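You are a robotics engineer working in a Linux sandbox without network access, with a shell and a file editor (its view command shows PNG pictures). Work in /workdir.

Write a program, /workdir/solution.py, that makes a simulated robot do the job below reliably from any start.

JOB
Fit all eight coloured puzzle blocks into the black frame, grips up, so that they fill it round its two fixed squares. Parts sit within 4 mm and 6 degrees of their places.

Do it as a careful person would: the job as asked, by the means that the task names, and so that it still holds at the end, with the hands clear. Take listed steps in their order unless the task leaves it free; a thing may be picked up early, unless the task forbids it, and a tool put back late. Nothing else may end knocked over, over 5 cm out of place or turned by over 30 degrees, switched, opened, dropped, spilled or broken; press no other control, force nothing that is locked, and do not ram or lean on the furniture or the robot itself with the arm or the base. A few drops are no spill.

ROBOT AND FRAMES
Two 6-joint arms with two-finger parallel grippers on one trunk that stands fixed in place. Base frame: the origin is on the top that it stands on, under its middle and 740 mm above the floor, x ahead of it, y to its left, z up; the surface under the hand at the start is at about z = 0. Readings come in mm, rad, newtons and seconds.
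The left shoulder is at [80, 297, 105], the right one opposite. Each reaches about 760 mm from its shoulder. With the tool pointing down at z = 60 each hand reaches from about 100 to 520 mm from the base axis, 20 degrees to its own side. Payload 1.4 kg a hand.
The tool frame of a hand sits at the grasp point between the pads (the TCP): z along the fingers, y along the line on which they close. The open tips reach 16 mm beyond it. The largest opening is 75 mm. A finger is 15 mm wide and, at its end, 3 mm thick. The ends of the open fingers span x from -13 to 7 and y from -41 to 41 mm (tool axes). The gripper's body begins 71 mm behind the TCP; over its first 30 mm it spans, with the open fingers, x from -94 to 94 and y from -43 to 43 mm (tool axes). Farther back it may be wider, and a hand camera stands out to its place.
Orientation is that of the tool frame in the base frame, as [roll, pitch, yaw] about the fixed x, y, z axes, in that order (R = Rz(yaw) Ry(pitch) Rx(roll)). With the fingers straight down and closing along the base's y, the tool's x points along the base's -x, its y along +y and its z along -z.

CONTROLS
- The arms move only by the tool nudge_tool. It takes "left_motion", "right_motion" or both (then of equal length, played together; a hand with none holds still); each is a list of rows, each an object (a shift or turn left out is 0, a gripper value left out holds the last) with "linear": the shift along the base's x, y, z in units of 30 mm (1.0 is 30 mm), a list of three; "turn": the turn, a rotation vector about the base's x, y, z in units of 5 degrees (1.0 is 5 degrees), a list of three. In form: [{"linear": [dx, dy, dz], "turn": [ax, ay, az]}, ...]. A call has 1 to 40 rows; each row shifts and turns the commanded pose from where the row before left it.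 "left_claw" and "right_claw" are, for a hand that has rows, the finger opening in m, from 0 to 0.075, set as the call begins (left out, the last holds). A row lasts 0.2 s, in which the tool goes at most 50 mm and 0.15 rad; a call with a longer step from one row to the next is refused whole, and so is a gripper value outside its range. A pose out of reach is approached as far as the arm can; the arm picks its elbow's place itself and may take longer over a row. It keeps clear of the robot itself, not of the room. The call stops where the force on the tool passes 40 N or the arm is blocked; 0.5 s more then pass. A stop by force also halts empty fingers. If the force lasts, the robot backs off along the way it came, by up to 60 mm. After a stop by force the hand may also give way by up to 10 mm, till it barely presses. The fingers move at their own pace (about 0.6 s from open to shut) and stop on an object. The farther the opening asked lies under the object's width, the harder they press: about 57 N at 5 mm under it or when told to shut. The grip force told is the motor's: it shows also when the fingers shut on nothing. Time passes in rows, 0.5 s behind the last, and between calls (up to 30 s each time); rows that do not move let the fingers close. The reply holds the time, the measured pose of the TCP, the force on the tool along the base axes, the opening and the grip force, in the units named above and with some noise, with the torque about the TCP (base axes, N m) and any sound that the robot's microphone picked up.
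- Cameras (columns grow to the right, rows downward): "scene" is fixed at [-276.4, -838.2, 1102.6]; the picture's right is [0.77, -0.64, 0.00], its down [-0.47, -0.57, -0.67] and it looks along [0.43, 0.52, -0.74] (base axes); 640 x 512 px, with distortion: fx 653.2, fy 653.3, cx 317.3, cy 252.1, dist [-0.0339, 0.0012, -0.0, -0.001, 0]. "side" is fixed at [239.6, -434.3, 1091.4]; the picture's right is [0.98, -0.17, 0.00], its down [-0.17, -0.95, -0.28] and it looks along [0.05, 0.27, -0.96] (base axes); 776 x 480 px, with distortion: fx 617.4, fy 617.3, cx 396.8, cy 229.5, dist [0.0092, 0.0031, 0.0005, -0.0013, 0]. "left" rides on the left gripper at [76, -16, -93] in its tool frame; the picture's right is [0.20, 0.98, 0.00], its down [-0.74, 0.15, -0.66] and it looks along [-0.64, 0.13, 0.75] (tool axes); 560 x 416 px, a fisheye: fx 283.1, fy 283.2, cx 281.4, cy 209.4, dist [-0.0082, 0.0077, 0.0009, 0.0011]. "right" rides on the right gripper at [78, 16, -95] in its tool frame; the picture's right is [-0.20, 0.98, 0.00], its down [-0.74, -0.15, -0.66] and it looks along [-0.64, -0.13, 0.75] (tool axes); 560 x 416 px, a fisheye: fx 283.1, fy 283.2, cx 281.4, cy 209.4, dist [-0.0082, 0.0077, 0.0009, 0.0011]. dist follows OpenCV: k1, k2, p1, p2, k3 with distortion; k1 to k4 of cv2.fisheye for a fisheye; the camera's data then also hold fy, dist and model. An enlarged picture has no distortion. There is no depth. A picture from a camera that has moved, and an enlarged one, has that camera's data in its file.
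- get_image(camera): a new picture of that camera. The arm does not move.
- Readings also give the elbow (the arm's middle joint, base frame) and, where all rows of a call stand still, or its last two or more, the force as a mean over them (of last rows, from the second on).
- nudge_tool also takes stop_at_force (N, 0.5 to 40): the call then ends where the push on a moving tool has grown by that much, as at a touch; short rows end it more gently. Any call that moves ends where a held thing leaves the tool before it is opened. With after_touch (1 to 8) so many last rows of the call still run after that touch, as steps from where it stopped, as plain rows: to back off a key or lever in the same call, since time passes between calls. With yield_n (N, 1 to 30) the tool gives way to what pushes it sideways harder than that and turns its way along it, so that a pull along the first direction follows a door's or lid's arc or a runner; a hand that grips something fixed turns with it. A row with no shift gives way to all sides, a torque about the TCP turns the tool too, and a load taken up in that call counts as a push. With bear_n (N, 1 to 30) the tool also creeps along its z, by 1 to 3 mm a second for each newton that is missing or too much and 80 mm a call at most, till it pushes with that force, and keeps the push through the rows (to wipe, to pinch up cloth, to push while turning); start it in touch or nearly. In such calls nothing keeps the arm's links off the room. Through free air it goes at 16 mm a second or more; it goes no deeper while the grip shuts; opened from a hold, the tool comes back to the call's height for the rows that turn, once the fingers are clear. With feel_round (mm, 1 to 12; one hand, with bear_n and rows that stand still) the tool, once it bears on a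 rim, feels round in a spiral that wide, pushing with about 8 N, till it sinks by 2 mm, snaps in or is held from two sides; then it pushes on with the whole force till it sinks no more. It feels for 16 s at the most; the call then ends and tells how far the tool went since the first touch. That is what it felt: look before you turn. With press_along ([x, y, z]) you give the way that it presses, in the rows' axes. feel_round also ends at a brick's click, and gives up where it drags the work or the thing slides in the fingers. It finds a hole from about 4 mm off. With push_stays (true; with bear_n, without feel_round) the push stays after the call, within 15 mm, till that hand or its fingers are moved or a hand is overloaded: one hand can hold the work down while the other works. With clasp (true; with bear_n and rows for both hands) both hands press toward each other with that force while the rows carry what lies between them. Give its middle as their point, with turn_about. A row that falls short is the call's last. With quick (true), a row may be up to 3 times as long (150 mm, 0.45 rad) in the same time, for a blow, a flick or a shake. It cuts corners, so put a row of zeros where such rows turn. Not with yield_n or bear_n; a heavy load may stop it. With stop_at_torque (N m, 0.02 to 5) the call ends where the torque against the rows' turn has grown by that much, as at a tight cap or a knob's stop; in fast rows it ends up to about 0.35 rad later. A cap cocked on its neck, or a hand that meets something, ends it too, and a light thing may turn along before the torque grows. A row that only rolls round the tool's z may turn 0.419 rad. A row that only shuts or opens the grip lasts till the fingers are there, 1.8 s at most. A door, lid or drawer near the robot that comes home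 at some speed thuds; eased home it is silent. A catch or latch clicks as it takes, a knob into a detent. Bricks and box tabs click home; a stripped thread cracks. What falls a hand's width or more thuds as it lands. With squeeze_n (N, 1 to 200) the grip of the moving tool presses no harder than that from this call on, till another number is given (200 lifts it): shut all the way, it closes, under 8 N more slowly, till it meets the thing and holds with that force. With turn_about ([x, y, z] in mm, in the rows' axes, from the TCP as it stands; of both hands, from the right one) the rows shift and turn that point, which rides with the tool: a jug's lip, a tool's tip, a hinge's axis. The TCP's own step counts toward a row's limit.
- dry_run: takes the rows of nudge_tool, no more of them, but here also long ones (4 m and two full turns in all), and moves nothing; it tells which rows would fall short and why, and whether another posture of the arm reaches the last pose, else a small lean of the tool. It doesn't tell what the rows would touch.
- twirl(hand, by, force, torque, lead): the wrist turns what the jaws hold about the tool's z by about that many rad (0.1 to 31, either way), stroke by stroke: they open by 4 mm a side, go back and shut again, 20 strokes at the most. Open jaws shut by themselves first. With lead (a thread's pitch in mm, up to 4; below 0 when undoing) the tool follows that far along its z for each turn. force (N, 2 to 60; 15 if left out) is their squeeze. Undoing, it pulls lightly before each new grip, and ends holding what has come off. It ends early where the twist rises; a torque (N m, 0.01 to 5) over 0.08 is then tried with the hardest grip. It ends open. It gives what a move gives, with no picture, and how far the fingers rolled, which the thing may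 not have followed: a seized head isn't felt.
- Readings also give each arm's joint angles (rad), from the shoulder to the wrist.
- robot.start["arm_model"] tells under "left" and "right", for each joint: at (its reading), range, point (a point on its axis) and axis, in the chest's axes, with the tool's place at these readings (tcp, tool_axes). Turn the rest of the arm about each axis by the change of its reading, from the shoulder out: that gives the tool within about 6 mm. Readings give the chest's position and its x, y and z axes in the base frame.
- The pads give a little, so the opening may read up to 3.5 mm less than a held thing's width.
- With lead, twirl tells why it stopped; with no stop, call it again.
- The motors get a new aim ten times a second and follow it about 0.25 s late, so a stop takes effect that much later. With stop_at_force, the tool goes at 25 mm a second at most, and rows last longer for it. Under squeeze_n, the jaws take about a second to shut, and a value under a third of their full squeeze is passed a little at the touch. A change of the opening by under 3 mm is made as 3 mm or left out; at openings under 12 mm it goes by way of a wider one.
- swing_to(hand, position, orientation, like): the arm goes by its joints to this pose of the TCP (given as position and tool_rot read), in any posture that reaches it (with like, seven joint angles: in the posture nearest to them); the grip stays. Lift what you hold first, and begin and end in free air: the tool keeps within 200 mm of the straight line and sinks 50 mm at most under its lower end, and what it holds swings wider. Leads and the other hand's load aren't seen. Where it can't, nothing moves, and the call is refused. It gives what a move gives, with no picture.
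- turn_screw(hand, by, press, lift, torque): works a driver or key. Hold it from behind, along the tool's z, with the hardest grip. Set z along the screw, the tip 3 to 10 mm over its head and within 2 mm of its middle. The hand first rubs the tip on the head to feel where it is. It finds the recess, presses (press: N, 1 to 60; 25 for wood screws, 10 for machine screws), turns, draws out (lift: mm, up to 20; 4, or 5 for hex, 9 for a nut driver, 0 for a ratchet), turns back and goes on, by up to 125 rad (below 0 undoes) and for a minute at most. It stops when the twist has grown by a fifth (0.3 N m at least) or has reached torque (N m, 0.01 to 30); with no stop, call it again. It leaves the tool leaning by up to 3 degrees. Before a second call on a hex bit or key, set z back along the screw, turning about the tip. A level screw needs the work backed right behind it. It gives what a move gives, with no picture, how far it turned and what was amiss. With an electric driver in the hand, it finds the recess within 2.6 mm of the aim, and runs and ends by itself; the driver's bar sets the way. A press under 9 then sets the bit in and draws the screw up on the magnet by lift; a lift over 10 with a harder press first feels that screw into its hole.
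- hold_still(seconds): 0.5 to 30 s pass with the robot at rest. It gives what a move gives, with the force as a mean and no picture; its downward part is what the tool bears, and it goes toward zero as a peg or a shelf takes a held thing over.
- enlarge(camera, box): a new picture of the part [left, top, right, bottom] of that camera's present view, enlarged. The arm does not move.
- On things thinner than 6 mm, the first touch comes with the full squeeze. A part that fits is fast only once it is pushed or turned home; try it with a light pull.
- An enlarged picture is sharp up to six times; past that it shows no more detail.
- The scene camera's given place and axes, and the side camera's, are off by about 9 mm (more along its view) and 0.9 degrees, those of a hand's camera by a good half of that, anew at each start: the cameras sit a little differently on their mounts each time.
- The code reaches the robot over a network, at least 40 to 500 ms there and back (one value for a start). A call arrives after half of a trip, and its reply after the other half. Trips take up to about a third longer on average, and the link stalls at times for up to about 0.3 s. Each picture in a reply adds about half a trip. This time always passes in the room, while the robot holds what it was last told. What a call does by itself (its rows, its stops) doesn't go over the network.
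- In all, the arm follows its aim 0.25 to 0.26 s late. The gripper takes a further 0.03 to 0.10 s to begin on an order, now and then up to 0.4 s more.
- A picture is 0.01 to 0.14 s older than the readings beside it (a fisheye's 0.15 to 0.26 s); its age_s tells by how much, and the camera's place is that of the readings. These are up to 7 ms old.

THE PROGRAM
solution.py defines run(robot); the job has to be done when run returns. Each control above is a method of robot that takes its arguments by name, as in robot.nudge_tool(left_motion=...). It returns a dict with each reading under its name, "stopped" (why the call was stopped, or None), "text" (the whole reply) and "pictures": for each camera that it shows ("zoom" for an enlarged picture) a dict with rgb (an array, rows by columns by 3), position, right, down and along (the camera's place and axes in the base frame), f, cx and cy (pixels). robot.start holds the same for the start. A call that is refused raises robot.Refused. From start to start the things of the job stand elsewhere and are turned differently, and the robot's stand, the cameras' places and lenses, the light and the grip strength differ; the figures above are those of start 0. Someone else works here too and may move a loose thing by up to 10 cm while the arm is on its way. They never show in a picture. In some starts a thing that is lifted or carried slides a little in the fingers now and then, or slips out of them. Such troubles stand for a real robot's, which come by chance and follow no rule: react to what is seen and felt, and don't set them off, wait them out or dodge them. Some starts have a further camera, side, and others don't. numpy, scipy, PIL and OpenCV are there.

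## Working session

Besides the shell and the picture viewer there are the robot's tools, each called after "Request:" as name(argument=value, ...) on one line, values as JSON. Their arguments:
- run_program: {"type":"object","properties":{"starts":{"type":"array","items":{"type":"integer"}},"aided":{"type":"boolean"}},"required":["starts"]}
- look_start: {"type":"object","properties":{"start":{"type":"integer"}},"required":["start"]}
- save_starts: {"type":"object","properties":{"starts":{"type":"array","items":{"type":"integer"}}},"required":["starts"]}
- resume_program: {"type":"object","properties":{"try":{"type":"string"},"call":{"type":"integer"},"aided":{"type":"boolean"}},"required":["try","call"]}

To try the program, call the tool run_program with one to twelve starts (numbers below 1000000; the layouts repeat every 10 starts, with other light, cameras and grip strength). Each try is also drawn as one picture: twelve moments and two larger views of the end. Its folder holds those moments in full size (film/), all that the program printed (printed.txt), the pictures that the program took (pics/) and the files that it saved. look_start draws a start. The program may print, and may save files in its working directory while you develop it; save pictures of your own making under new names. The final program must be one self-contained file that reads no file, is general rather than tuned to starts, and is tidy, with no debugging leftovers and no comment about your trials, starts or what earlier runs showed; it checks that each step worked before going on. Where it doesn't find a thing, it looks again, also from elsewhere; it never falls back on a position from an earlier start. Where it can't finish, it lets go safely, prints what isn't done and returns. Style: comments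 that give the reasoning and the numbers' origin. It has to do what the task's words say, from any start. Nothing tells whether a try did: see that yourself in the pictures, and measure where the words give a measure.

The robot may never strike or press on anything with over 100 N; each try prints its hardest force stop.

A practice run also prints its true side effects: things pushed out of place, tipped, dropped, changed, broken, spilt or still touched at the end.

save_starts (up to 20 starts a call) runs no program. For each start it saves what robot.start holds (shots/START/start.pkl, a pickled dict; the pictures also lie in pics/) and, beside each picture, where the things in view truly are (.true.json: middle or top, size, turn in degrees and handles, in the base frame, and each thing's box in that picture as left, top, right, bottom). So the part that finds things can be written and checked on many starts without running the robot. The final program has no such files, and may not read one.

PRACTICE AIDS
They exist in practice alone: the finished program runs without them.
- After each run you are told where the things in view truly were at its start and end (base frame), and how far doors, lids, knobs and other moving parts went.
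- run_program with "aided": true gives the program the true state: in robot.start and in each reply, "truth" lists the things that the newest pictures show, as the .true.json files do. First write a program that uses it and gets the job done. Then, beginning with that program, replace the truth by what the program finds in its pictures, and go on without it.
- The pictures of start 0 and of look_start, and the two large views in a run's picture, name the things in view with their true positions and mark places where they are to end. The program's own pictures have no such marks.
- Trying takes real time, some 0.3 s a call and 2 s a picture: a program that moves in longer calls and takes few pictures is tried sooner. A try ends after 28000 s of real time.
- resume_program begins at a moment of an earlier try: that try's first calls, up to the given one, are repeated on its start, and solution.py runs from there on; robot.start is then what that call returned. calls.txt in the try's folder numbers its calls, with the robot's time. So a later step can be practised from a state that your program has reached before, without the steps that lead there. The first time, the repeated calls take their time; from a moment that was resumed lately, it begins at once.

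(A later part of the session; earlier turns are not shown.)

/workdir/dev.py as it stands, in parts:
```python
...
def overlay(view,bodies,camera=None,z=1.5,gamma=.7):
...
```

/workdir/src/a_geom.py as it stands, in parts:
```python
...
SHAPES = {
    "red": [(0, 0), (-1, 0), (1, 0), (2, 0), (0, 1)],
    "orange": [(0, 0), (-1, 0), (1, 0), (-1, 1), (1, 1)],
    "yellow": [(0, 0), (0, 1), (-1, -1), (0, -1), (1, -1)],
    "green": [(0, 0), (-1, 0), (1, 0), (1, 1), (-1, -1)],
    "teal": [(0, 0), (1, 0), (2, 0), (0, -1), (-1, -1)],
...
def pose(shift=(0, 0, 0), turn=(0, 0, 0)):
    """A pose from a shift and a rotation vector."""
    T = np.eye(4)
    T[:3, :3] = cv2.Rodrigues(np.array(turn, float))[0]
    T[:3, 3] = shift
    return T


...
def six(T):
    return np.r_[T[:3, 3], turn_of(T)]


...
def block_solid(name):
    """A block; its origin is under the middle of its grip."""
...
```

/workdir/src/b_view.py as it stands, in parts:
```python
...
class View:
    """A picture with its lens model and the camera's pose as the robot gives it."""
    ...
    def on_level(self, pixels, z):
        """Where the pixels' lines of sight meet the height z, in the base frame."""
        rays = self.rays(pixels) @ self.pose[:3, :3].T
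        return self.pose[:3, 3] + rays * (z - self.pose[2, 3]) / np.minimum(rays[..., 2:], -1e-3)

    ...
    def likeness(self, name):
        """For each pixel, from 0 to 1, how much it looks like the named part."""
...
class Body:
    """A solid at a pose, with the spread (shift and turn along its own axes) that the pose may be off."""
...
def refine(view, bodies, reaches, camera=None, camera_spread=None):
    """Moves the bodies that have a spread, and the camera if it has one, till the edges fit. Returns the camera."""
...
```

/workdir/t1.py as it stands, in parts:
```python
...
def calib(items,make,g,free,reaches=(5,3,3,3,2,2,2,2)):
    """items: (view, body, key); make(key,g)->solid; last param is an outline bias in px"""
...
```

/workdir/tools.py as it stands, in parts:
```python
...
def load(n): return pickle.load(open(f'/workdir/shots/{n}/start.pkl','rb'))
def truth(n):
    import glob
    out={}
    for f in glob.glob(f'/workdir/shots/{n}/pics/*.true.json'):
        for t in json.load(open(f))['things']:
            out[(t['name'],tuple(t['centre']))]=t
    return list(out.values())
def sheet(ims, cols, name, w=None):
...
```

```bash
cd /workdir; cat src/b_view.py; cat src/d_arm.py; cat explore.py; cat e3.py; cat dev.py; cat tools.py; cat t1.py
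```

```text
# ---------------------------------------------------------------- pictures
class View:
    """A picture with its lens model and the camera's pose as the robot gives it."""

    def __init__(self, picture):
        self.rgb = picture["rgb"].astype(np.float32)
        self.size = np.array(self.rgb.shape[1::-1])
        self.focal = np.array([picture["f"], picture.get("fy", picture["f"])])
        self.centre = np.array([picture["cx"], picture["cy"]])
        self.fisheye = picture.get("model") == "fisheye"
        self.dist = np.array(picture.get("dist", np.zeros(4)))
        self.pose = pose(picture["position"])
        axes = np.array([picture["right"], picture["down"], picture["along"]]).T
        self.pose[:3, :3] = Rotation.from_matrix(axes).as_matrix()
        self.masked = np.zeros(self.rgb.shape[:2], np.uint8)  # pixels that show the hand or nothing
        self.maps = {}

    def bend(self, square):
        k = self.dist
        return 1 + square * (k[0] + square * (k[1] + self.fisheye * square * (k[2] + square * k[3])))

    def project(self, points):
        """Pixels of points given in the camera's frame."""
        if self.fisheye:
            radius = np.hypot(points[..., :1], points[..., 1:2]) + 1e-9
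            flat = points[..., :2] * np.arctan2(radius, points[..., 2:]) / radius
        else:
            flat = np.clip(points[..., :2] / np.maximum(points[..., 2:], 1e-3), -3, 3)
        return flat * self.bend((flat ** 2).sum(-1, keepdims=True)) * self.focal + self.centre

    def rays(self, pixels):
        flat = bent = (np.asarray(pixels, float) - self.centre) / self.focal
        for _ in range(4):
            flat = bent / self.bend((flat ** 2).sum(-1, keepdims=True))
        if not self.fisheye:
            return unit(np.concatenate([flat, np.ones_like(flat[..., :1])], -1))
        angle = np.linalg.norm(flat, axis=-1, keepdims=True)
        return np.concatenate([unit(flat) * np.sin(angle), np.cos(angle)], -1)

    def on_level(self, pixels, z):
        """Where the pixels' lines of sight meet the height z, in the base frame."""
        rays = self.rays(pixels) @ self.pose[:3, :3].T
        return self.pose[:3, 3] + rays * (z - self.pose[2, 3]) / np.minimum(rays[..., 2:], -1e-3)

    def shows(self, pixels, margin=0):
        inside = ((pixels >= margin) & (pixels <= self.size - 1 - margin)).all(-1)
        x, y = np.moveaxis(np.clip(pixels, 0, self.size - 1).round().astype(int), -1, 0)
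        return inside & (self.masked[y, x] == 0)

    def likeness(self, name):
        """For each pixel, from 0 to 1, how much it looks like the named part."""
        if not self.maps:
            smooth = cv2.GaussianBlur(self.rgb, (0, 0), 0.7)
            hue, saturation, value = cv2.split(cv2.cvtColor(smooth / 255, cv2.COLOR_RGB2HSV))
            plain = (saturation < 0.35) & (value > 0.22) & (self.masked == 0)
            level = np.median(value[plain]) if plain.any() else 0.5
            self.maps = {"hue": hue, "value": value / level, "saturation": saturation,
                         "vivid": ramp(saturation, 0.3, 0.55) * ramp(saturation * value / level, 0.08, 0.2)}
        if name not in self.maps:
            value, vivid = self.maps["value"], self.maps["vivid"]
            if name == "frame":
                found = ramp(value, 0.7, 0.45) * (1 - vivid)
            elif name == "white":
                found = ramp(value, 1.05, 1.3) * ramp(self.maps["saturation"], 0.3, 0.2)
            else:
                def away(hue):
                    return np.abs((self.maps["hue"] - hue + 180) % 360 - 180)
                rival = np.min([away(hue) for other, hue in HUES.items() if other != name], 0)
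                found = vivid * ramp(rival - away(HUES[name]), -4, 4) * ramp(away(HUES[name]), 35, 25)
            self.maps[name] = found.astype(np.float32)
        return self.maps[name]


def ramp(x, zero, one):
    return np.clip((x - zero) / (one - zero), 0, 1)


def sample(image, pixels):
    return cv2.remap(image, np.float32(pixels), None, cv2.INTER_LINEAR, borderMode=cv2.BORDER_REPLICATE)


# ---------------------------------------------------------------- fitting solids to edges
class Body:
    """A solid at a pose, with the spread (shift and turn along its own axes) that the pose may be off."""

    def __init__(self, solid, at, spread=None):
        self.solid, self.at, self.expected, self.spread = solid, at.copy(), at.copy(), spread
        self.seen = self.matched = 0

    @property
    def support(self):
        return self.matched / max(self.seen, 1)


def visible_edges(view, camera, body, bodies, margin):
    """A body's edge samples that the picture shows: indices, pixels, outward normals, and which are outline."""
    solid, T = body.solid, inverse(camera) @ body.at
    lifted = solid.points + 0.03 * (solid.first + solid.second)
    hidden, backed = solid.crossed(lifted, inverse(T)[:3, 3])
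    index = np.flatnonzero(~hidden & view.shows(view.project(moved(T, solid.points)), margin))
    for other in bodies:
        if other is not body and len(index):
            back = inverse(other.at)
            index = index[~other.solid.crossed(moved(back @ body.at, lifted[index]), moved(back, camera[:3, 3]))[0]]
    points = solid.points[index]
    pixels = view.project(moved(T, points))
    along = unit(view.project(moved(T, points + 0.1 * solid.ways[index])) - pixels)
    normals = along[:, ::-1] * [1, -1]
    away = solid.second[index] + np.where(backed[index, None], -1, 1) * solid.first[index]
    normals *= np.sign(((view.project(moved(T, points + 0.1 * away)) - pixels) * normals).sum(1, keepdims=True))
    return index, pixels, normals, ~backed[index]


def find_steps(image, pixels, normals, reach, falling):
    """The nearest clear step across each edge sample: its offset in pixels and its strength."""
    offsets = np.arange(-reach - 1.25, reach + 1.3, 0.5)
    line = pixels[:, None] + normals[:, None] * offsets[:, None]
    beside = (normals[:, ::-1] * [1.2, -1.2])[:, None]
    profile = (sample(image, line - beside) + sample(image, line) + sample(image, line + beside)) / 3
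    step = profile[:, :-3] - profile[:, 3:]
    step = np.maximum(step, 0) if falling else np.linalg.norm(step, axis=2)
    middles = offsets[:-3] + 0.75
    peaks = step[:, 1:-1] * ((step[:, 1:-1] >= step[:, 2:]) & (step[:, 1:-1] > step[:, :-2]))
    best = (peaks * np.exp(-(middles[1:-1] / reach) ** 2)).argmax(1)
    rows = np.arange(len(best))
    before, top, after = (step[rows, best + k] for k in range(3))
    shift = np.clip(0.25 * (before - after) / np.minimum(before - 2 * top + after, -1e-9), -0.5, 0.5)
    return middles[best + 1] + shift, peaks[rows, best]


def match_edges(view, camera, bodies, reach):
    """Pairs each body's visible edge samples with places in the picture.

    A long reach follows only the outline in the part's own colour, which nothing else is mistaken for.
    A short one takes every edge, save those that have another too close beside them."""
    edges = [visible_edges(view, camera, body, bodies, 3) for body in bodies]
    all_pixels, all_normals = (np.concatenate([e[k] for e in edges]) for k in (1, 2))
    tree = cKDTree(all_pixels) if len(all_pixels) else None
    matches = []
    for body, (index, pixels, normals, rim) in zip(bodies, edges):
        if reach > FINE_REACH:
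            keep = body.solid.first[index, 2] > 0.5 if body.solid.name == "white" else rim
        elif len(index):
            near = np.minimum(tree.query(pixels, 8, distance_upper_bound=8)[1], len(all_pixels) - 1)
            apart = all_pixels[near] - pixels[:, None]
            across = np.abs((apart * normals[:, None]).sum(2))
            parallel = np.abs((all_normals[near] * normals[:, None]).sum(2)) > 0.9
            keep = ~(parallel & (across > 0.3) & (across < 3) & (np.linalg.norm(apart, axis=2) < 8)).any(1)
        else:
            keep = rim
        index, pixels, normals, rim = index[keep], pixels[keep], normals[keep], rim[keep]
        offset = weight = np.zeros(0)
        if len(index) and reach > FINE_REACH:
            offset, strength = find_steps(view.likeness(body.solid.name), pixels, normals, reach, True)
            weight = ramp(strength, 0.08, 0.3)
        elif len(index):
            offset, strength = find_steps(view.rgb, pixels, normals, reach, False)
            weight = ramp(strength, 4, 25)
        matches.append((index, pixels + normals * offset[:, None], normals, weight, rim))
    return matches


FINE_REACH = 3


def refine(view, bodies, reaches, camera=None, camera_spread=None):
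    """Moves the bodies that have a spread, and the camera if it has one, till the edges fit. Returns the camera."""
    camera = expected = view.pose if camera is None else camera
    size = 6 * len(bodies) + 6
    for reach in reaches:
        matches = match_edges(view, camera, bodies, reach)
        for round_ in range(3):
            scale = 0.3 * reach / (1 + round_ / 2)
            normal, pull = np.zeros((size, size)), np.zeros(size)
            for k, (body, (index, found, normals, weight, rim)) in enumerate(zip(bodies, matches)):
                T = inverse(camera) @ body.at
                own = body.solid.points[index]
                points = moved(T, own)
                pixels = view.project(points)
                miss = ((found - pixels) * normals).sum(1)
                slope = np.array([((view.project(points + 0.01 * axis) - pixels) * normals).sum(1)
                                  for axis in np.eye(3)]).T * 100
                own_slope = slope @ T[:3, :3]
                J = np.c_[own_slope, np.cross(own, own_slope), -slope, -np.cross(points, slope)]
                # Neighbouring samples err alike, so each counts as if it were a pixel or more off.
                w = weight / (1 + (miss / scale) ** 2) / max(1, scale) ** 2
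                rows = np.r_[6 * k:6 * k + 6, size - 6:size]
                normal[np.ix_(rows, rows)] += J.T @ (J * w[:, None])
                pull[rows] += J.T @ (w * miss)
                body.seen, body.matched = len(index), int(((np.abs(miss) < 1) & (weight > 0.1)).sum())
                body.miss = miss
            priors = [(b.spread, inverse(b.expected) @ b.at) for b in bodies] + [(camera_spread, inverse(expected) @ camera)]
            for k, (spread, off) in enumerate(priors):
                rows = np.arange(6 * k, 6 * k + 6)
                stiffness = 1e12 if spread is None else 1 / np.square(spread)
                normal[rows, rows] += stiffness
                pull[rows] -= stiffness * six(off)
            steps = np.linalg.solve(normal, pull).reshape(-1, 6)
            for body, step in zip(bodies, steps):
                body.at = body.at @ pose(step[:3], step[3:])
            camera = camera @ pose(steps[-1, :3], steps[-1, 3:])
    return camera


# ---------------------------------------------------------------- the arm
class Kinematics:
    """The six turning joints of one arm, from robot.start["arm_model"]."""

    def __init__(self, start, side):
        model, chest = start["arm_model"][side], np.array(start["chest position"])
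        self.used = [i for i, (low, high) in enumerate(model["range"]) if high > low]
        self.zero = np.array(model["at"])[self.used]
        self.low, self.high = np.array(model["range"])[self.used].T
        self.points = np.array(model["point"])[self.used] + chest
        self.axes = unit(np.array(model["axis"])[self.used])
        self.tool = pose(np.array(model["tcp"]) + chest)
        self.tool[:3, :3] = Rotation.from_matrix(np.array(model["tool_axes"]).T).as_matrix()

    def chain(self, joints):
        """The tool's pose, and each joint's point and axis."""
        T, points, axes = np.eye(4), np.zeros((6, 3)), np.zeros((6, 3))
        for i, angle in enumerate(joints - self.zero):
            points[i], axes[i] = T[:3, :3] @ self.points[i] + T[:3, 3], T[:3, :3] @ self.axes[i]
            step = pose(turn=self.axes[i] * angle)
            step[:3, 3] = self.points[i] - step[:3, :3] @ self.points[i]
            T = T @ step
        return T @ self.tool, points, axes

    def forward(self, joints):
        return self.chain(joints)[0]

    def solve(self, goal, joints, margin=0.0):
        """Joint angles for a pose, starting from the given ones, and the miss that is left (mm; 1 rad is 200)."""
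        lever, last = np.array([1, 1, 1, 200, 200, 200]), np.inf
        for _ in range(40):
            T, points, axes = self.chain(joints)
            miss = lever * np.r_[goal[:3, 3] - T[:3, 3], cv2.Rodrigues(goal[:3, :3] @ T[:3, :3].T)[0].ravel()]
            size = np.linalg.norm(miss)
            if size < 0.005 or abs(last - size) < 0.002 * size:
                break
            J = np.r_[np.cross(axes, T[:3, 3] - points).T, axes.T] * lever[:, None]
            step = np.linalg.solve(J.T @ J + 20 * np.eye(6), J.T @ miss)
            joints = np.clip(joints + step / max(1, np.abs(step).max() / 0.5), self.low + margin, self.high - margin)
            last = size
        return joints, size


class Arm:
    """Sends joint paths as rows, and keeps count of the commanded pose, which no reading tells."""

    def __init__(self, robot, side):
        self.robot, self.side = robot, side
        self.model = Kinematics(robot.start, side)
        self.read(robot.start)
        self.aim = self.joints.copy()

    def read(self, reply):
        side = self.side
        self.reply = reply
        self.tool = pose(reply[side + "_position"])
        self.tool[:3, :3] = Rotation.from_euler("xyz", reply[side + "_tool_rot"]).as_matrix()
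        # The pose is told more finely than the joint angles are.
        self.joints = self.model.solve(self.tool, np.array(reply[side + "_joint angles"])[self.model.used])[0]
        self.opening = reply[side + "_grip_width"]

    def play(self, path, opening=None, **options):
        """Runs through joint aims, one a row. Returns why it was stopped, if it was."""
        for first in range(0, len(path), 40):
            part = path[first:first + 40]
            poses = [self.model.forward(q) for q in [self.aim, *part]]
            rows = [{"linear": ((b[:3, 3] - a[:3, 3]) / 30).round(6).tolist(),
                     "turn": (np.degrees(turn_of(b @ inverse(a))) / 5).round(6).tolist()}
                    for a, b in zip(poses, poses[1:])]
            claw = {} if opening is None else {self.side + "_claw": opening / 1000}
            self.read(self.robot.nudge_tool(**{self.side + "_motion": rows}, **claw, **options))
            if self.reply["stopped"]:
                self.aim = self.joints.copy()
                return self.reply["stopped"]
            self.aim = np.array(part[-1])
        return None


import pickle
class Logged:
    def __init__(s,robot): s.r=robot; s.start=robot.start; s.Refused=robot.Refused; s.log=[]; s.tag=None
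    def __getattr__(s,n):
        def f(**kw):
            r=getattr(s.r,n)(**kw); s.log.append((n,kw,r,s.tag)); return r
        return f
    def save(s): pickle.dump((s.start,s.log),open('log.pkl','wb'))
def down(p,yaw=0,lean=0):
    return pose(p,[0,0,yaw])@pose(turn=[0,-lean,0])@pose(turn=[0,np.pi,0])
def lin(a,b,n): return [a+(b-a)*(i+1)/n for i in range(n)]
def goto(arm,T,opening=None,**kw):
    q,e=arm.model.solve(T,arm.aim); assert e<1,e
    n=int(np.abs(q-arm.aim).max()/.05)+2
    return arm.play(lin(arm.aim,q,n)+[q]*3,opening,**kw)
def run(robot):
    np.set_printoptions(precision=1,suppress=True,linewidth=170)
    robot=Logged(robot); arm=Arm(robot,'right'); rng=np.random.default_rng(0)
    try:
        goto(arm,down([300,-400,130]))
        robot.tag='finger'
        for o in (75,50,28,12,0):
            arm.play([arm.aim]*6,o); robot.get_image(camera='right'); robot.enlarge(camera='right',box=[170,110,400,330])
            if o==28:
                robot.enlarge(camera='right',box=[230,130,330,230])
        p=robot.start['pictures']['scene']; v=View(p)
        for yaw in (0,1.0,-1.0):
            goto(arm,down([300,-400,130],yaw),28); u=v.project(moved(inverse(v.pose),arm.tool[:3,3]+[0,0,25])); robot.enlarge(camera='scene',box=[int(u[0]-60),int(u[1]-48),int(u[0]+60),int(u[1]+48)])
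        goto(arm,down([390,-237,90]),75); q0=arm.aim.copy(); robot.tag='fric'
        for j in range(6):
            for n in (2,4,10,20):
                out=[]
                for sg in (1,-1,1,-1):
                    d=np.eye(6)[j]*sg
                    arm.play(lin(arm.aim,q0-.04*d,2)+[q0-.04*d]+lin(q0-.04*d,q0+.02*d,n)+[q0+.02*d]*3)
                    out.append((arm.aim-arm.joints)[j]*1e3)
                arm.play([arm.aim]*10); out.append((arm.aim-arm.joints)[j]*1e3)
                print(j,n,np.array(out))
            arm.play(lin(arm.aim,q0,2)+[q0])
        robot.tag='rep'
        s=np.array([1,1,1,-1,1,1.]); band=np.array([.005,.015,.012,.012,.012,.015])
        for i in range(16):
            g=q0+rng.normal(0,.004,6); a=g-s*(band+.025); b=g+s*band
            arm.play(lin(arm.aim,a,3)+[a]+lin(a,b,6)+[b]*3); e1=(g-arm.joints)*1e3
            arm.play([g]*4); robot.tag=('rep',g); print(e1,(g-arm.joints)*1e3)
            robot.enlarge(camera='right',box=[130,30,430,260])
        robot.tag='blocks'
        for t in robot.start['truth']:
            if t['name']=='puzzle block' and 300<np.hypot(t['centre'][0]-60,t['centre'][1]+300)<510:
                c=np.array(t['centre']); az=np.arctan2(c[1]+300,c[0]-60); r=np.array([np.cos(az),np.sin(az),0])
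                goto(arm,down([*(c-30*r)[:2],110],az,.4))
                for dz,lean,yaw in [(62,.35,0),(62,.5,.5),(62,.5,-.5)]:
                    goto(arm,down([*(c-25*r)[:2],dz],az+yaw,lean)); v=View(robot.get_image(camera='right')['pictures']['right'])
                    u=v.project(moved(inverse(v.pose),c)); robot.enlarge(camera='right',box=[int(u[0]-80),int(u[1]-80),int(u[0]+80),int(u[1]+80)])
                goto(arm,down([*(c-30*r)[:2],110],az,.4))
    finally: robot.save()
import os
os.environ['OMP_NUM_THREADS']=os.environ['OPENBLAS_NUM_THREADS']='1'
import glob, time
from tools import *
for _f in sorted(glob.glob('/workdir/src/[a-y]_*.py')): exec(compile(open(_f).read(),_f,'exec'))
np.set_printoptions(precision=3,suppress=True,linewidth=170)
def overlay(view,bodies,camera=None,z=1.5,gamma=.7):
    camera=view.pose if camera is None else camera
    im=cv2.resize((255*(view.rgb/255)**gamma).astype(np.uint8),None,fx=z,fy=z,interpolation=cv2.INTER_CUBIC)
    m=cv2.resize(view.masked,im.shape[1::-1],interpolation=cv2.INTER_NEAREST)
    cv2.drawContours(im,cv2.findContours(m,cv2.RETR_LIST,cv2.CHAIN_APPROX_NONE)[0],-1,(0,255,255),1)
    for b in bodies:
        i,px,n,rim=visible_edges(view,camera,b,bodies,0)
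        for u,r in zip(px,rim): cv2.circle(im,tuple(int(round(x)) for x in (u+.5)*z-.5),1,(255,0,255) if r else (255,255,0),-1)
    return im
import pickle, json, numpy as np, cv2
def load(n): return pickle.load(open(f'/workdir/shots/{n}/start.pkl','rb'))
def truth(n):
    import glob
    out={}
    for f in glob.glob(f'/workdir/shots/{n}/pics/*.true.json'):
        for t in json.load(open(f))['things']:
            out[(t['name'],tuple(t['centre']))]=t
    return list(out.values())
def sheet(ims, cols, name, w=None):
    H=max(i.shape[0] for i in ims); W=max(i.shape[1] for i in ims)
    rows=(len(ims)+cols-1)//cols
    o=np.zeros((rows*H,cols*W,3),np.uint8)
    for k,i in enumerate(ims):
        r,c=divmod(k,cols); o[r*H:r*H+i.shape[0],c*W:c*W+i.shape[1]]=i
    if w: o=cv2.resize(o,(w,int(o.shape[0]*w/o.shape[1])),interpolation=cv2.INTER_AREA)
    cv2.imwrite(name,o[...,::-1])
from dev import *
import dev
st,LOG=pickle.load(open('runs/004_start5/log.pkl','rb'))
Z=[r['pictures']['zoom'] for n,k,r in LOG if n=='enlarge']
def fsolid(ix,iy,wall,top,sq,sqtop,low):
    X,Y=ix+wall,iy+wall
    e=prism_edges(rectangle(0,0,ix,iy)[::-1],0,top)+prism_edges(rectangle(0,0,X,Y),low,top,spare=22)
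    B=[[(-X,-Y,0),(-ix,Y,top)],[(ix,-Y,0),(X,Y,top)],[(-X,-Y,0),(X,-iy,top)],[(-X,iy,0),(X,Y,top)]]
    for c in [(0,0),(4,3)]:
        c=cell_centre(c); e+=prism_edges(rectangle(*c,sq,sq),0,sqtop); B.append([(*(c-sq),0),(*(c+sq),sqtop)])
    return Solid('frame',e,B)
def calib(items,make,g,free,reaches=(5,3,3,3,2,2,2,2)):
    """items: (view, body, key); make(key,g)->solid; last param is an outline bias in px"""
    g=np.array(g,float); bias=0
    for r in reaches:
        A=[];y=[];W=[]
        for k,(v,b,key) in enumerate(items):
            b.solid=make(key,g); refine(v,[b],[r])
            (i,f,n,w,rim),=match_edges(v,v.pose,[b],min(r,3))
            res=lambda s,T:((f-v.project(moved(inverse(v.pose)@T,s.points[i])))*n).sum(1)
            e=res(b.solid,b.at); J=np.zeros((len(e),len(free)+1+6*len(items)))
            for a,j in enumerate(free): J[:,a]=(e-res(make(key,g+.01*np.eye(len(g))[j]),b.at))/.01
            J[:,len(free)]=rim
            for j in range(6): d=np.eye(6)[j]*1e-4; J[:,len(free)+1+6*k+j]=(e-res(b.solid,b.at@pose(d[:3],d[3:])))/1e-4
            A.append(J);y.append(e);W.append(w)
        A=np.vstack(A);y=np.concatenate(y);W=np.concatenate(W); x=np.zeros(A.shape[1])
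        for it in range(6):
            w=W/(1+((y-A@x)/.4)**2); H=A.T@(A*w[:,None]); x=np.linalg.solve(H+1e-3*np.eye(len(x)),A.T@(w*y))
        g[free]+=x[:len(free)]
        for k,(v,b,key) in enumerate(items): d=x[len(free)+1+6*k:][:6]; b.at=b.at@pose(d[:3],d[3:])
    print(g,'bias',x[len(free)].round(2),'med',np.median(np.abs(y-A@x)).round(3),'sd',.2*np.sqrt(np.diag(np.linalg.inv(H))[:len(free)+1])); return g
if __name__=='__main__':
    g=[70.5,60.5,10,10,9.5,10,0]; F=pose([378,-237,12],[0,0,-np.pi/4]); items=[]
    for z in [Z[16],Z[17],Z[18],Z[19],Z[30],Z[50]]:
        v=View(z); b=Body(fsolid(*g),F,[30,30,30,.1,.1,.1]); refine(v,[b],[40,30,20,12,8,5,5,3]); items.append((v,b,0))
    calib(items,lambda k,g:fsolid(*g),g,[1,2,3,4,5,6])
    calib(items[:2],lambda k,g:fsolid(*g),g,[1,2,3,4,5,6])
    calib(items[2:],lambda k,g:fsolid(*g),g,[1,2,3,4,5])
    def bs(name,g):
        dev.GAP,dev.THICK,dev.GRIP,dev.TALL=g; return block_solid(name)
    items=[]; g=[.5,10,6.5,28]; ims=[]
    order='red green blue orange yellow white purple teal'.split()
    for k,t in enumerate([t for t in st['truth'] if t['name']=='puzzle block']):
        for z in Z[2*k:2*k+2]:
            v=View(z); best=None; s=bs(order[k],g)
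            lk=v.likeness(order[k]); n,lab,stt,cen=cv2.connectedComponentsWithStats((lk>.5).astype(np.uint8)); c=cen[1+stt[1:,4].argmax()]
            c=v.on_level(c,20)
            for a in range(4):
                T=pose(c,[0,0,np.radians(t['yaw']+90*a)])@pose(-np.r_[np.mean(SHAPES[order[k]],0)*20,12])
                b=Body(s,T,[30,30,3,.1,.1,.1]); refine(v,[b],[25,15,10,6,4,3,2])
                if best is None or b.support>best.support: best=b
            print(order[k],round(best.support,2),six(best.at),t['yaw'],np.degrees(yaw_of(best.at)).round(1))
            if best.support>.5: items.append((v,best,order[k]))
    calib(items,bs,g,[0,1,2,3])
```

```bash
cd /workdir; cat > t3.py <<'E'
from dev import *
st,LOG=pickle.load(open('runs/005_start15/log.pkl','rb'))
def pics(tag): return [(r,list(r['pictures'].values())[0]) for n,k,r,t in LOG if n in('enlarge','get_image') and (t==tag or (isinstance(t,tuple) and t[0]==tag))]
if __name__=='__main__':
    B=pics('blocks'); print(len(B))
    sheet([p['rgb'] for r,p in B[1::2]][:6],3,'view/blocks1.png')
    sheet([p['rgb'] for r,p in B[1::2]][6:12],3,'view/blocks2.png')
    F=pics('finger'); print(len(F))
    sheet([p['rgb'] for r,p in F][:12],4,'view/fingers.png',w=1800)
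E
python t3.py
```

```text
24
14
```

View /workdir/view/blocks1.png

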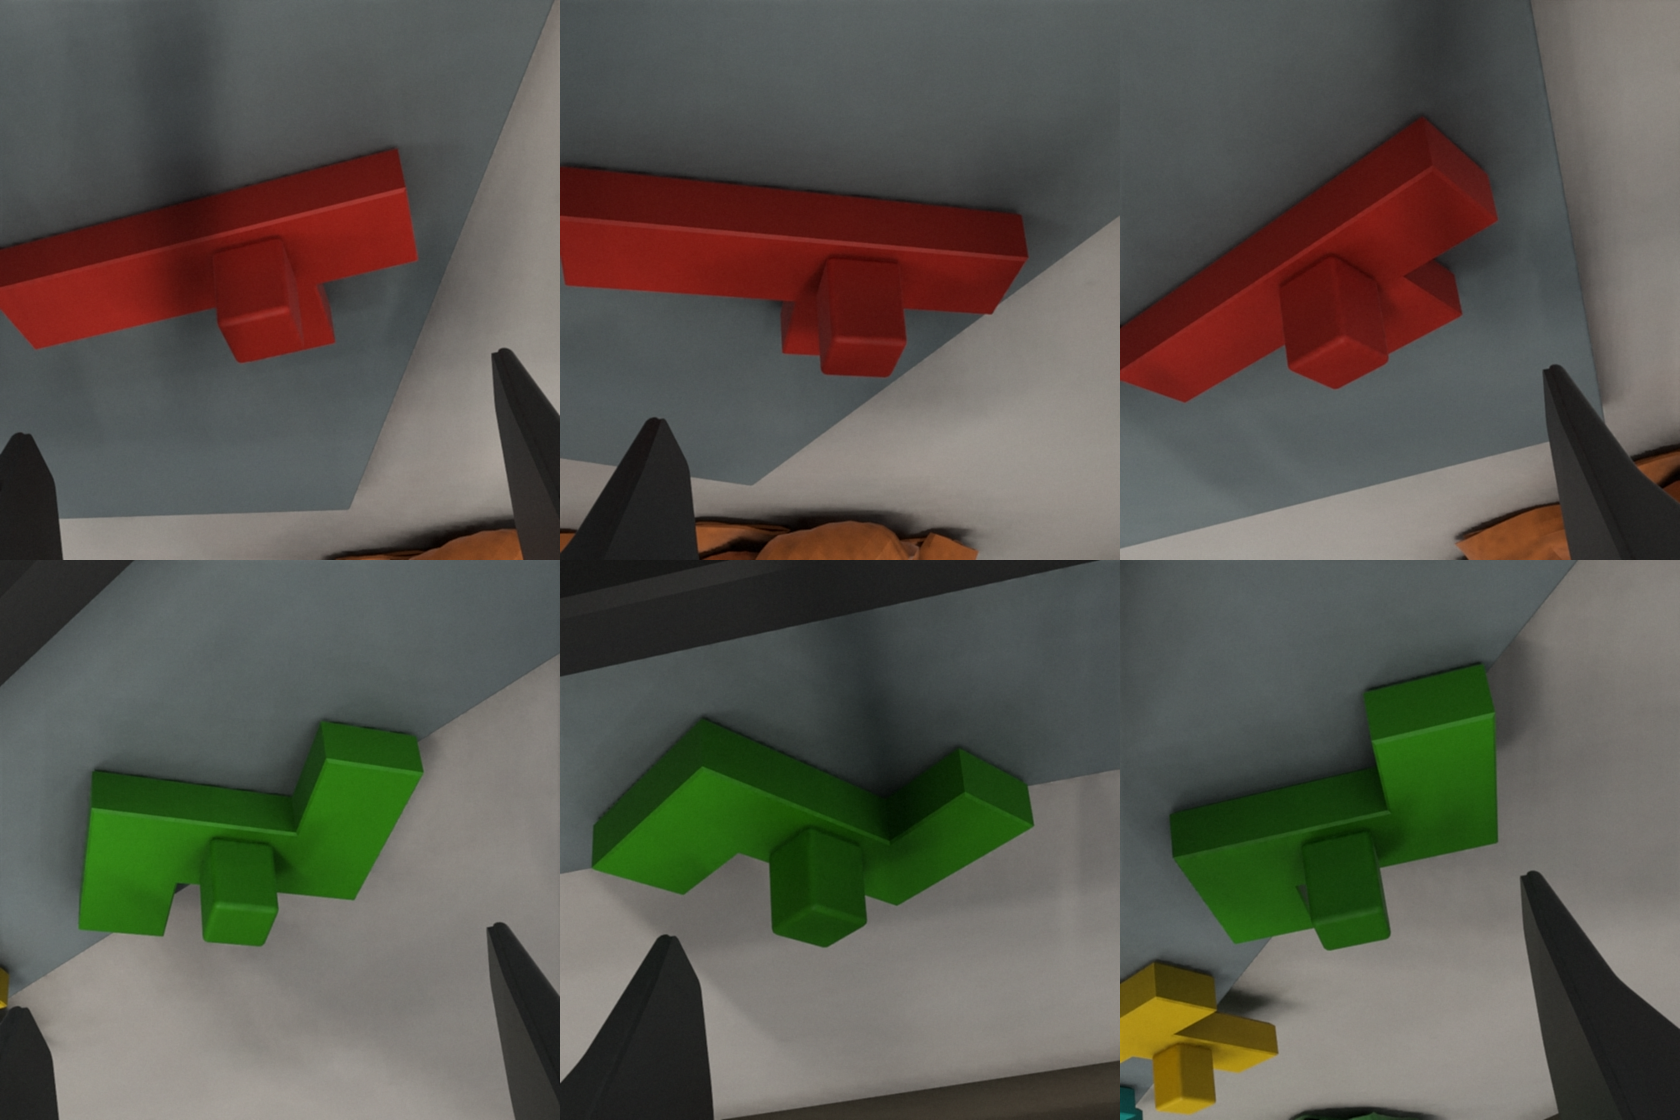

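View /workdir/view/fingers.png

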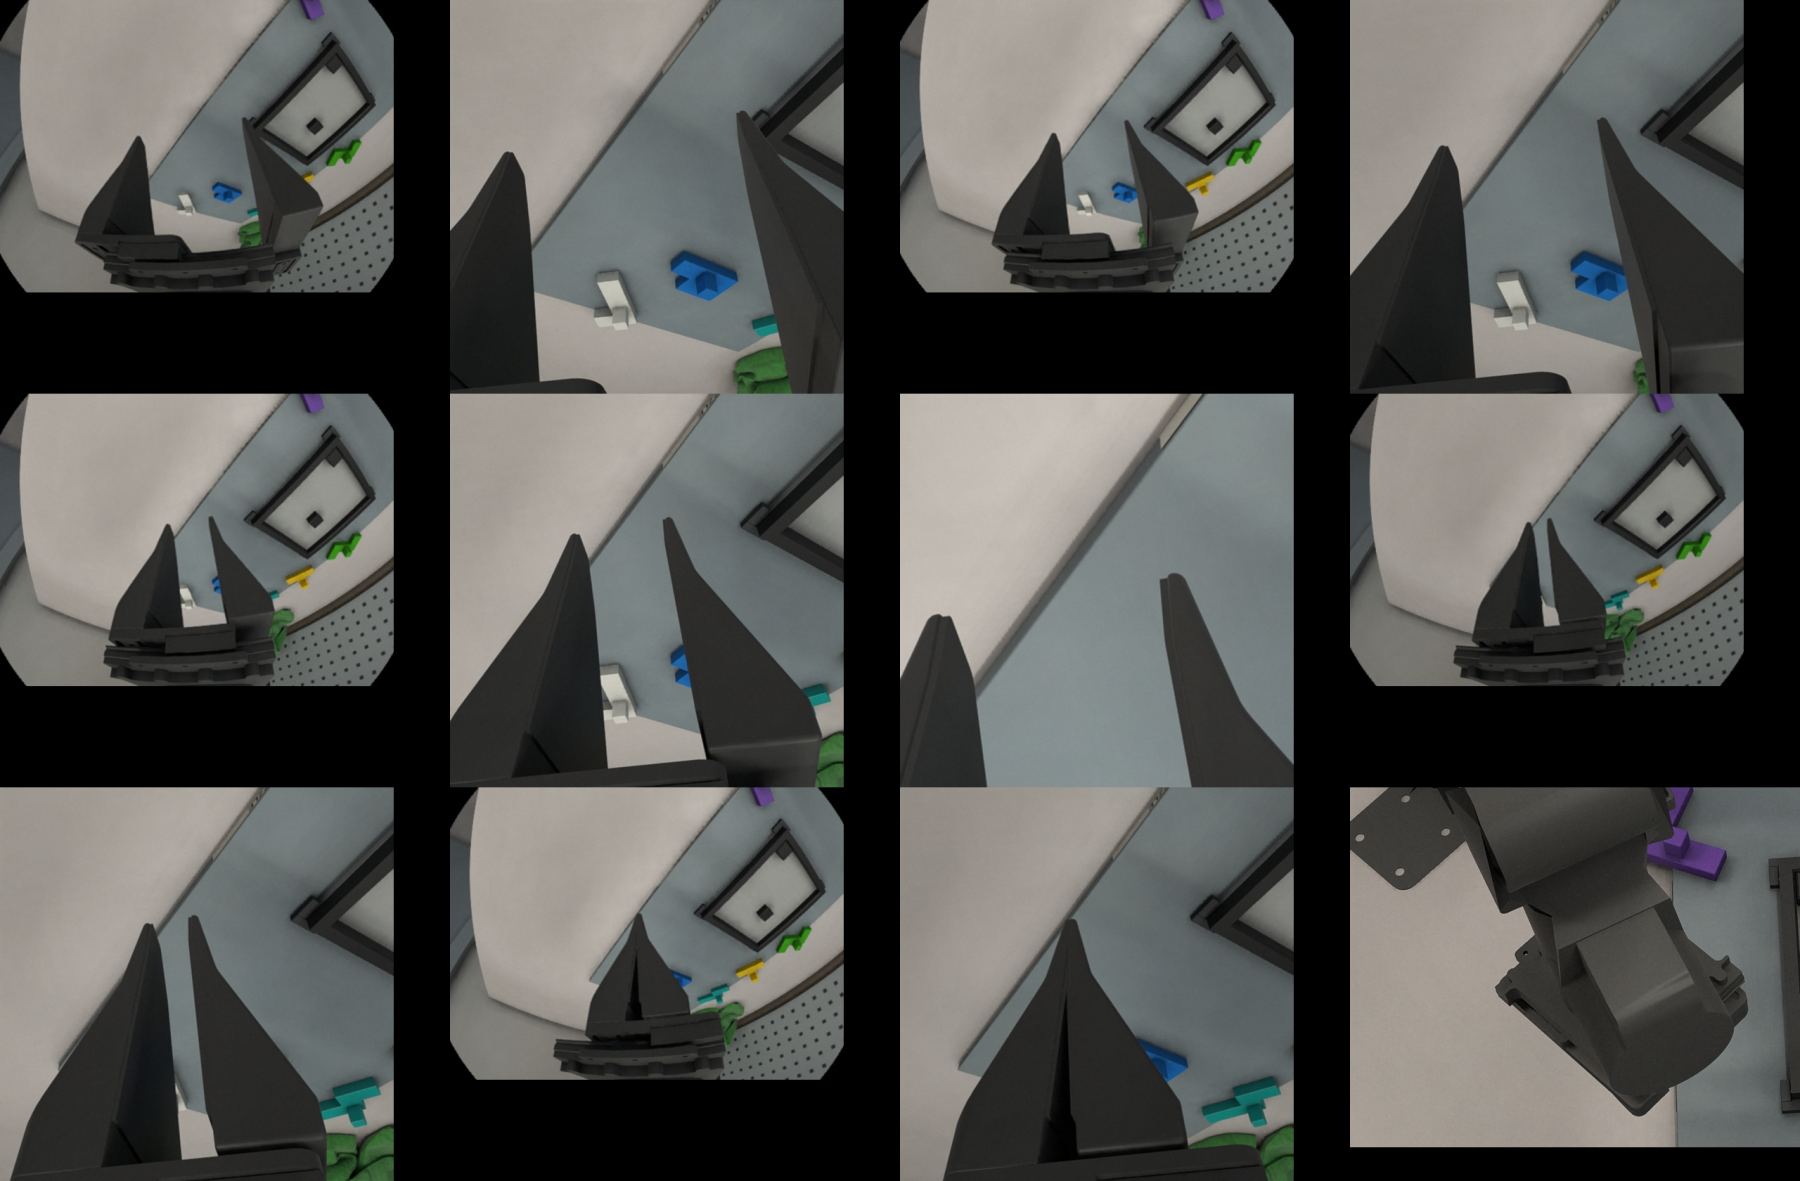

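```bash
cd /workdir; cat > t4.py <<'E'
from t3 import *
import dev
from t1 import calib
B=pics('blocks')
order='red green blue orange yellow white purple teal'.split()
TT=[(order[k],t) for k,t in enumerate([t for t in st['truth'] if t['name']=='puzzle block']) if 300<np.hypot(t['centre'][0]-60,t['centre'][1]+300)<510]
print([(n,t['centre'],t['size'],t['yaw']) for n,t in TT])
def bs(name,g):
    dev.GAP,dev.THICK,dev.GRIP,dev.TALL=g; return block_solid(name)
g=[.5,10,6,27]; items=[];ims=[]
for k,(r,z) in enumerate(B[1::2]):
    name,t=TT[k//3]; v=View(z); s=bs(name,g); best=None
    lk=v.likeness(name); n,lab,stt,cen=cv2.connectedComponentsWithStats((lk>.5).astype(np.uint8)); c=cen[1+stt[1:,4].argmax()]
    c=v.on_level(c,16)
    for a in range(4):
        T=pose(c,[0,0,np.radians(t['yaw']+90*a)])@pose(-np.r_[np.mean(SHAPES[name],0)*20,10])
        b=Body(s,T,[30,30,30,.1,.1,.1]); refine(v,[b],[60,40,25,15,10,6,4,3,2])
        if best is None or b.support>best.support: best=b
    print(name,round(best.support,2),six(best.at)); ims.append(overlay(v,[best],z=1))
    if best.support>.3: items.append((v,best,name))
g=calib(items,bs,g,[0,1,2,3])
sheet([overlay(v,[b],z=1.5) for v,b,n in items[:4]],2,'view/blocks1.png')
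E
python t4.py
```

```text
[('red', [193.0, -18.0, 22.0], [39.0, 79.0, 28.0], 66.0), ('green', [484.0, -158.0, 22.0], [59.0, 59.0, 28.0], -9.0), ('blue', [537.0, -400.0, 22.0], [59.0, 39.0, 28.0], -137.0), ('yellow', [563.0, -236.0, 22.0], [59.0, 59.0, 28.0], -65.0)]
red 0.78 [193.63  -26.097   6.743  -0.027   0.005  -0.399]
red 0.7 [191.76  -20.215   7.1    -0.009  -0.001  -0.416]
red 0.65 [194.677 -30.346   7.323  -0.035  -0.002  -0.409]
green 0.77 [ 491.791 -166.717    3.153   -0.001    0.037    1.425]
green 0.79 [ 494.349 -160.187    3.776   -0.001    0.025    1.42 ]
green 0.82 [ 488.583 -168.333    3.515   -0.001    0.039    1.427]
blue 0.73 [ 532.353 -400.718    2.687   -0.002    0.047    0.772]
blue 0.79 [ 537.369 -397.199    3.973   -0.002    0.036    0.771]
blue 0.76 [ 529.571 -400.768    3.204   -0.012    0.058    0.768]
yellow 0.62 [ 568.509 -242.964    2.353   -0.038    0.016   -1.125]
yellow 0.62 [ 573.014 -238.923    3.404   -0.032    0.017   -1.129]
yellow 0.48 [ 566.004 -245.642    3.451   -0.046    0.017   -1.128]
[ 0.336  9.434  6.232 26.53 ] bias -0.17 med 0.14 sd [0.006 0.009 0.006 0.012 0.034]
```

View /workdir/view/blocks1.png

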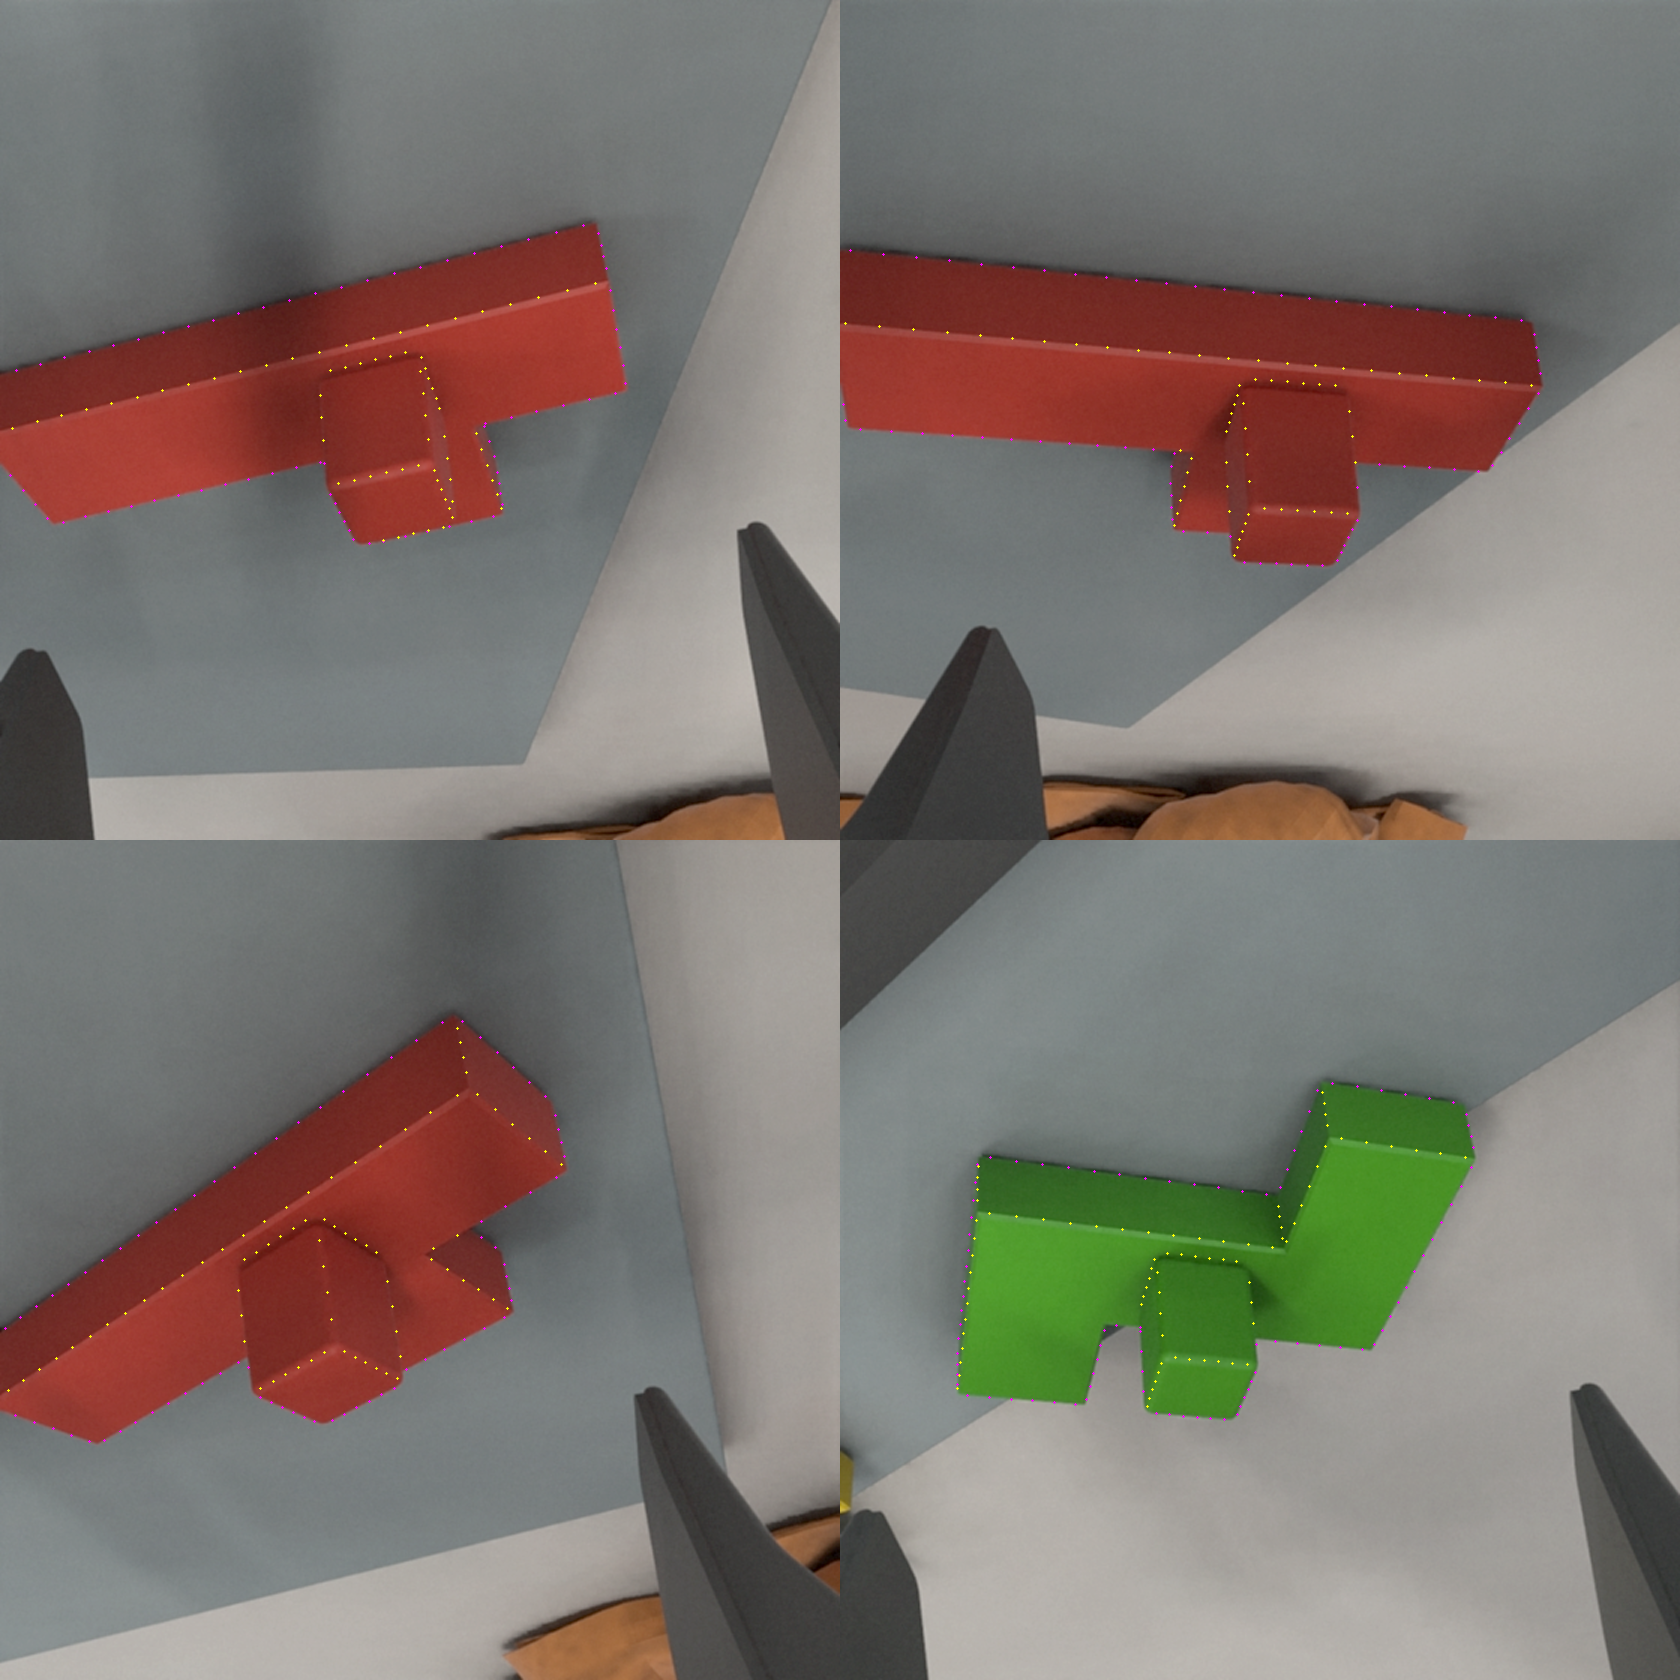

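```bash
cd /workdir; head -30 runs/005_start15/printed.txt; cat > t5.py <<'E'
from dev import *
for n in range(10):
    T=[t for t in truth(n) if t['name']=='puzzle block']
    fr=[t for t in truth(n) if 'frame' in t['name']][0]
    print(n,fr['centre'],fr['yaw'],'|',' '.join(f"({t['centre'][0]:.0f},{t['centre'][1]:.0f},{t['centre'][2]:.0f}) {np.hypot(t['centre'][0]-60,t['centre'][1]+300):.0f}/{np.hypot(t['centre'][0]-60,t['centre'][1]-300):.0f}" for t in T if np.hypot(t['centre'][0]-60,t['centre'][1]+300)>470 or t['centre'][2]!=22))
E
python t5.py
```

```text
0 2 [ 5.2 -5.7  6.3 -5.7 -5.5]
0 4 [  4.4  -8.5  -0.  -10.1  -9.5]
0 10 [  3.3 -10.4   5.2 -10.6 -10. ]
0 20 [  5.6 -12.9   4.2 -11.4 -10.9]
1 2 [ 22.7 -29.3  26.3 -23.5 -21.6]
1 4 [ 22.6 -29.7  21.8 -22.7 -22.7]
1 10 [ 14.4 -26.3  20.3 -23.9 -22. ]
1 20 [ 25.4 -30.2  26.4 -28.6 -28.9]
2 2 [  8.2 -22.3   9.9 -16.3 -14.5]
2 4 [ 12.2 -18.   13.5 -16.5 -16.3]
2 10 [ 15.9 -11.7   8.3 -17.5 -18. ]
2 20 [ 14.6  -5.7  12.3 -17.3 -17.8]
3 2 [ 13.2 -11.4  11.4 -13.3 -13.3]
3 4 [ 14.9 -20.1  10.9 -10.5 -10.5]
3 10 [ 14.6 -19.1  12.8 -14.2 -14.2]
3 20 [ 18.5 -15.7  18.3 -16.  -16. ]
4 2 [ 11.2 -13.5  11.2 -11.5 -11.5]
4 4 [  9.  -13.5  14.1 -11.5 -11.5]
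4 10 [ 14.1  -9.6  16.1 -11.5 -11.5]
4 20 [16.1 -9.2 14.1 -9.2 -9.2]
5 2 [  6.  -22.7   8.9 -20.2 -20.3]
5 4 [  7.1 -20.5   6.2 -25.4 -25.4]
5 10 [  1.6 -21.9  11.  -20.6 -20.6]
5 20 [ 10.5 -18.4   6.8 -17.5 -17.5]
[-1.9 -3.7  7.5 -2.7  1.7 -9.6] [-1.6 -2.6  6.8 -2.7  3.7 -7.3]
[ -4.8  -0.4   4.7  -3.8   0.3 -12.4] [ -4.5   0.2   4.2  -3.6   2.3 -10.1]
[ -5.2   1.7   1.7   0.2  -0.8 -12.8] [ -4.5   2.3   1.2   0.3   0.3 -10.1]
[ -6.   -0.2   6.9  -4.7  -3.  -12.9] [ -5.1   0.7   6.4  -4.6   0.1 -10.9]
[-6.8  3.9  5.  -6.1 -1.8 -8. ] [-6.3  5.   3.5 -5.3  0.1 -7.5]
[-7.5  3.   2.8 -2.1  0.7 -7.6] [-7.5  3.5  2.8 -2.4  1.9 -5.6]
0 [378.0, -237.0, 16.0] -45.0 | (173,62,19) 379/263 (93,-161,21) 143/462 (588,-319,22) 528/814 (632,-471,20) 597/960
1 [414.0, -202.0, 16.0] -45.0 | (500,-103,22) 482/597 (600,-222,22) 546/751 (515,-422,22) 471/853 (222,-224,20) 179/548 (677,-408,22) 626/939
2 [414.0, -202.0, 16.0] -45.0 | (187,63,20) 385/269 (617,-471,22) 583/951 (606,-305,22) 546/815 (553,-382,22) 500/842 (369,-367,20) 316/735
3 [300.0, -185.0, 16.0] -90.0 | (361,164,20) 553/330 (290,140,22) 496/280
4 [414.0, -202.0, 16.0] -45.0 | (184,59,20) 380/271 (592,-463,22) 556/930 (553,-118,18) 526/646 (422,-428,19) 384/813 (712,-353,22) 654/923
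5 [378.0, -237.0, 16.0] -45.0 | (537,-400,22) 487/847 (72,-140,21) 160/440 (563,-236,22) 507/735 (557,-488,22) 531/932 (626,-320,22) 566/839
6 [414.0, -202.0, 16.0] -45.0 | (157,27,21) 341/290 (582,-170,22) 538/702 (562,-435,22) 520/890 (666,-311,22) 606/861
7 [414.0, -202.0, 16.0] -45.0 | (204,107,18) 432/241 (576,-247,22) 519/752 (666,-290,22) 606/846
8 [378.0, -237.0, 16.0] -45.0 | (549,-417,22) 503/868
9 [414.0, -202.0, 16.0] -45.0 | (639,-301,22) 579/835 (156,35,19) 348/282 (537,-260,22) 479/736 (571,-363,22) 515/837
```

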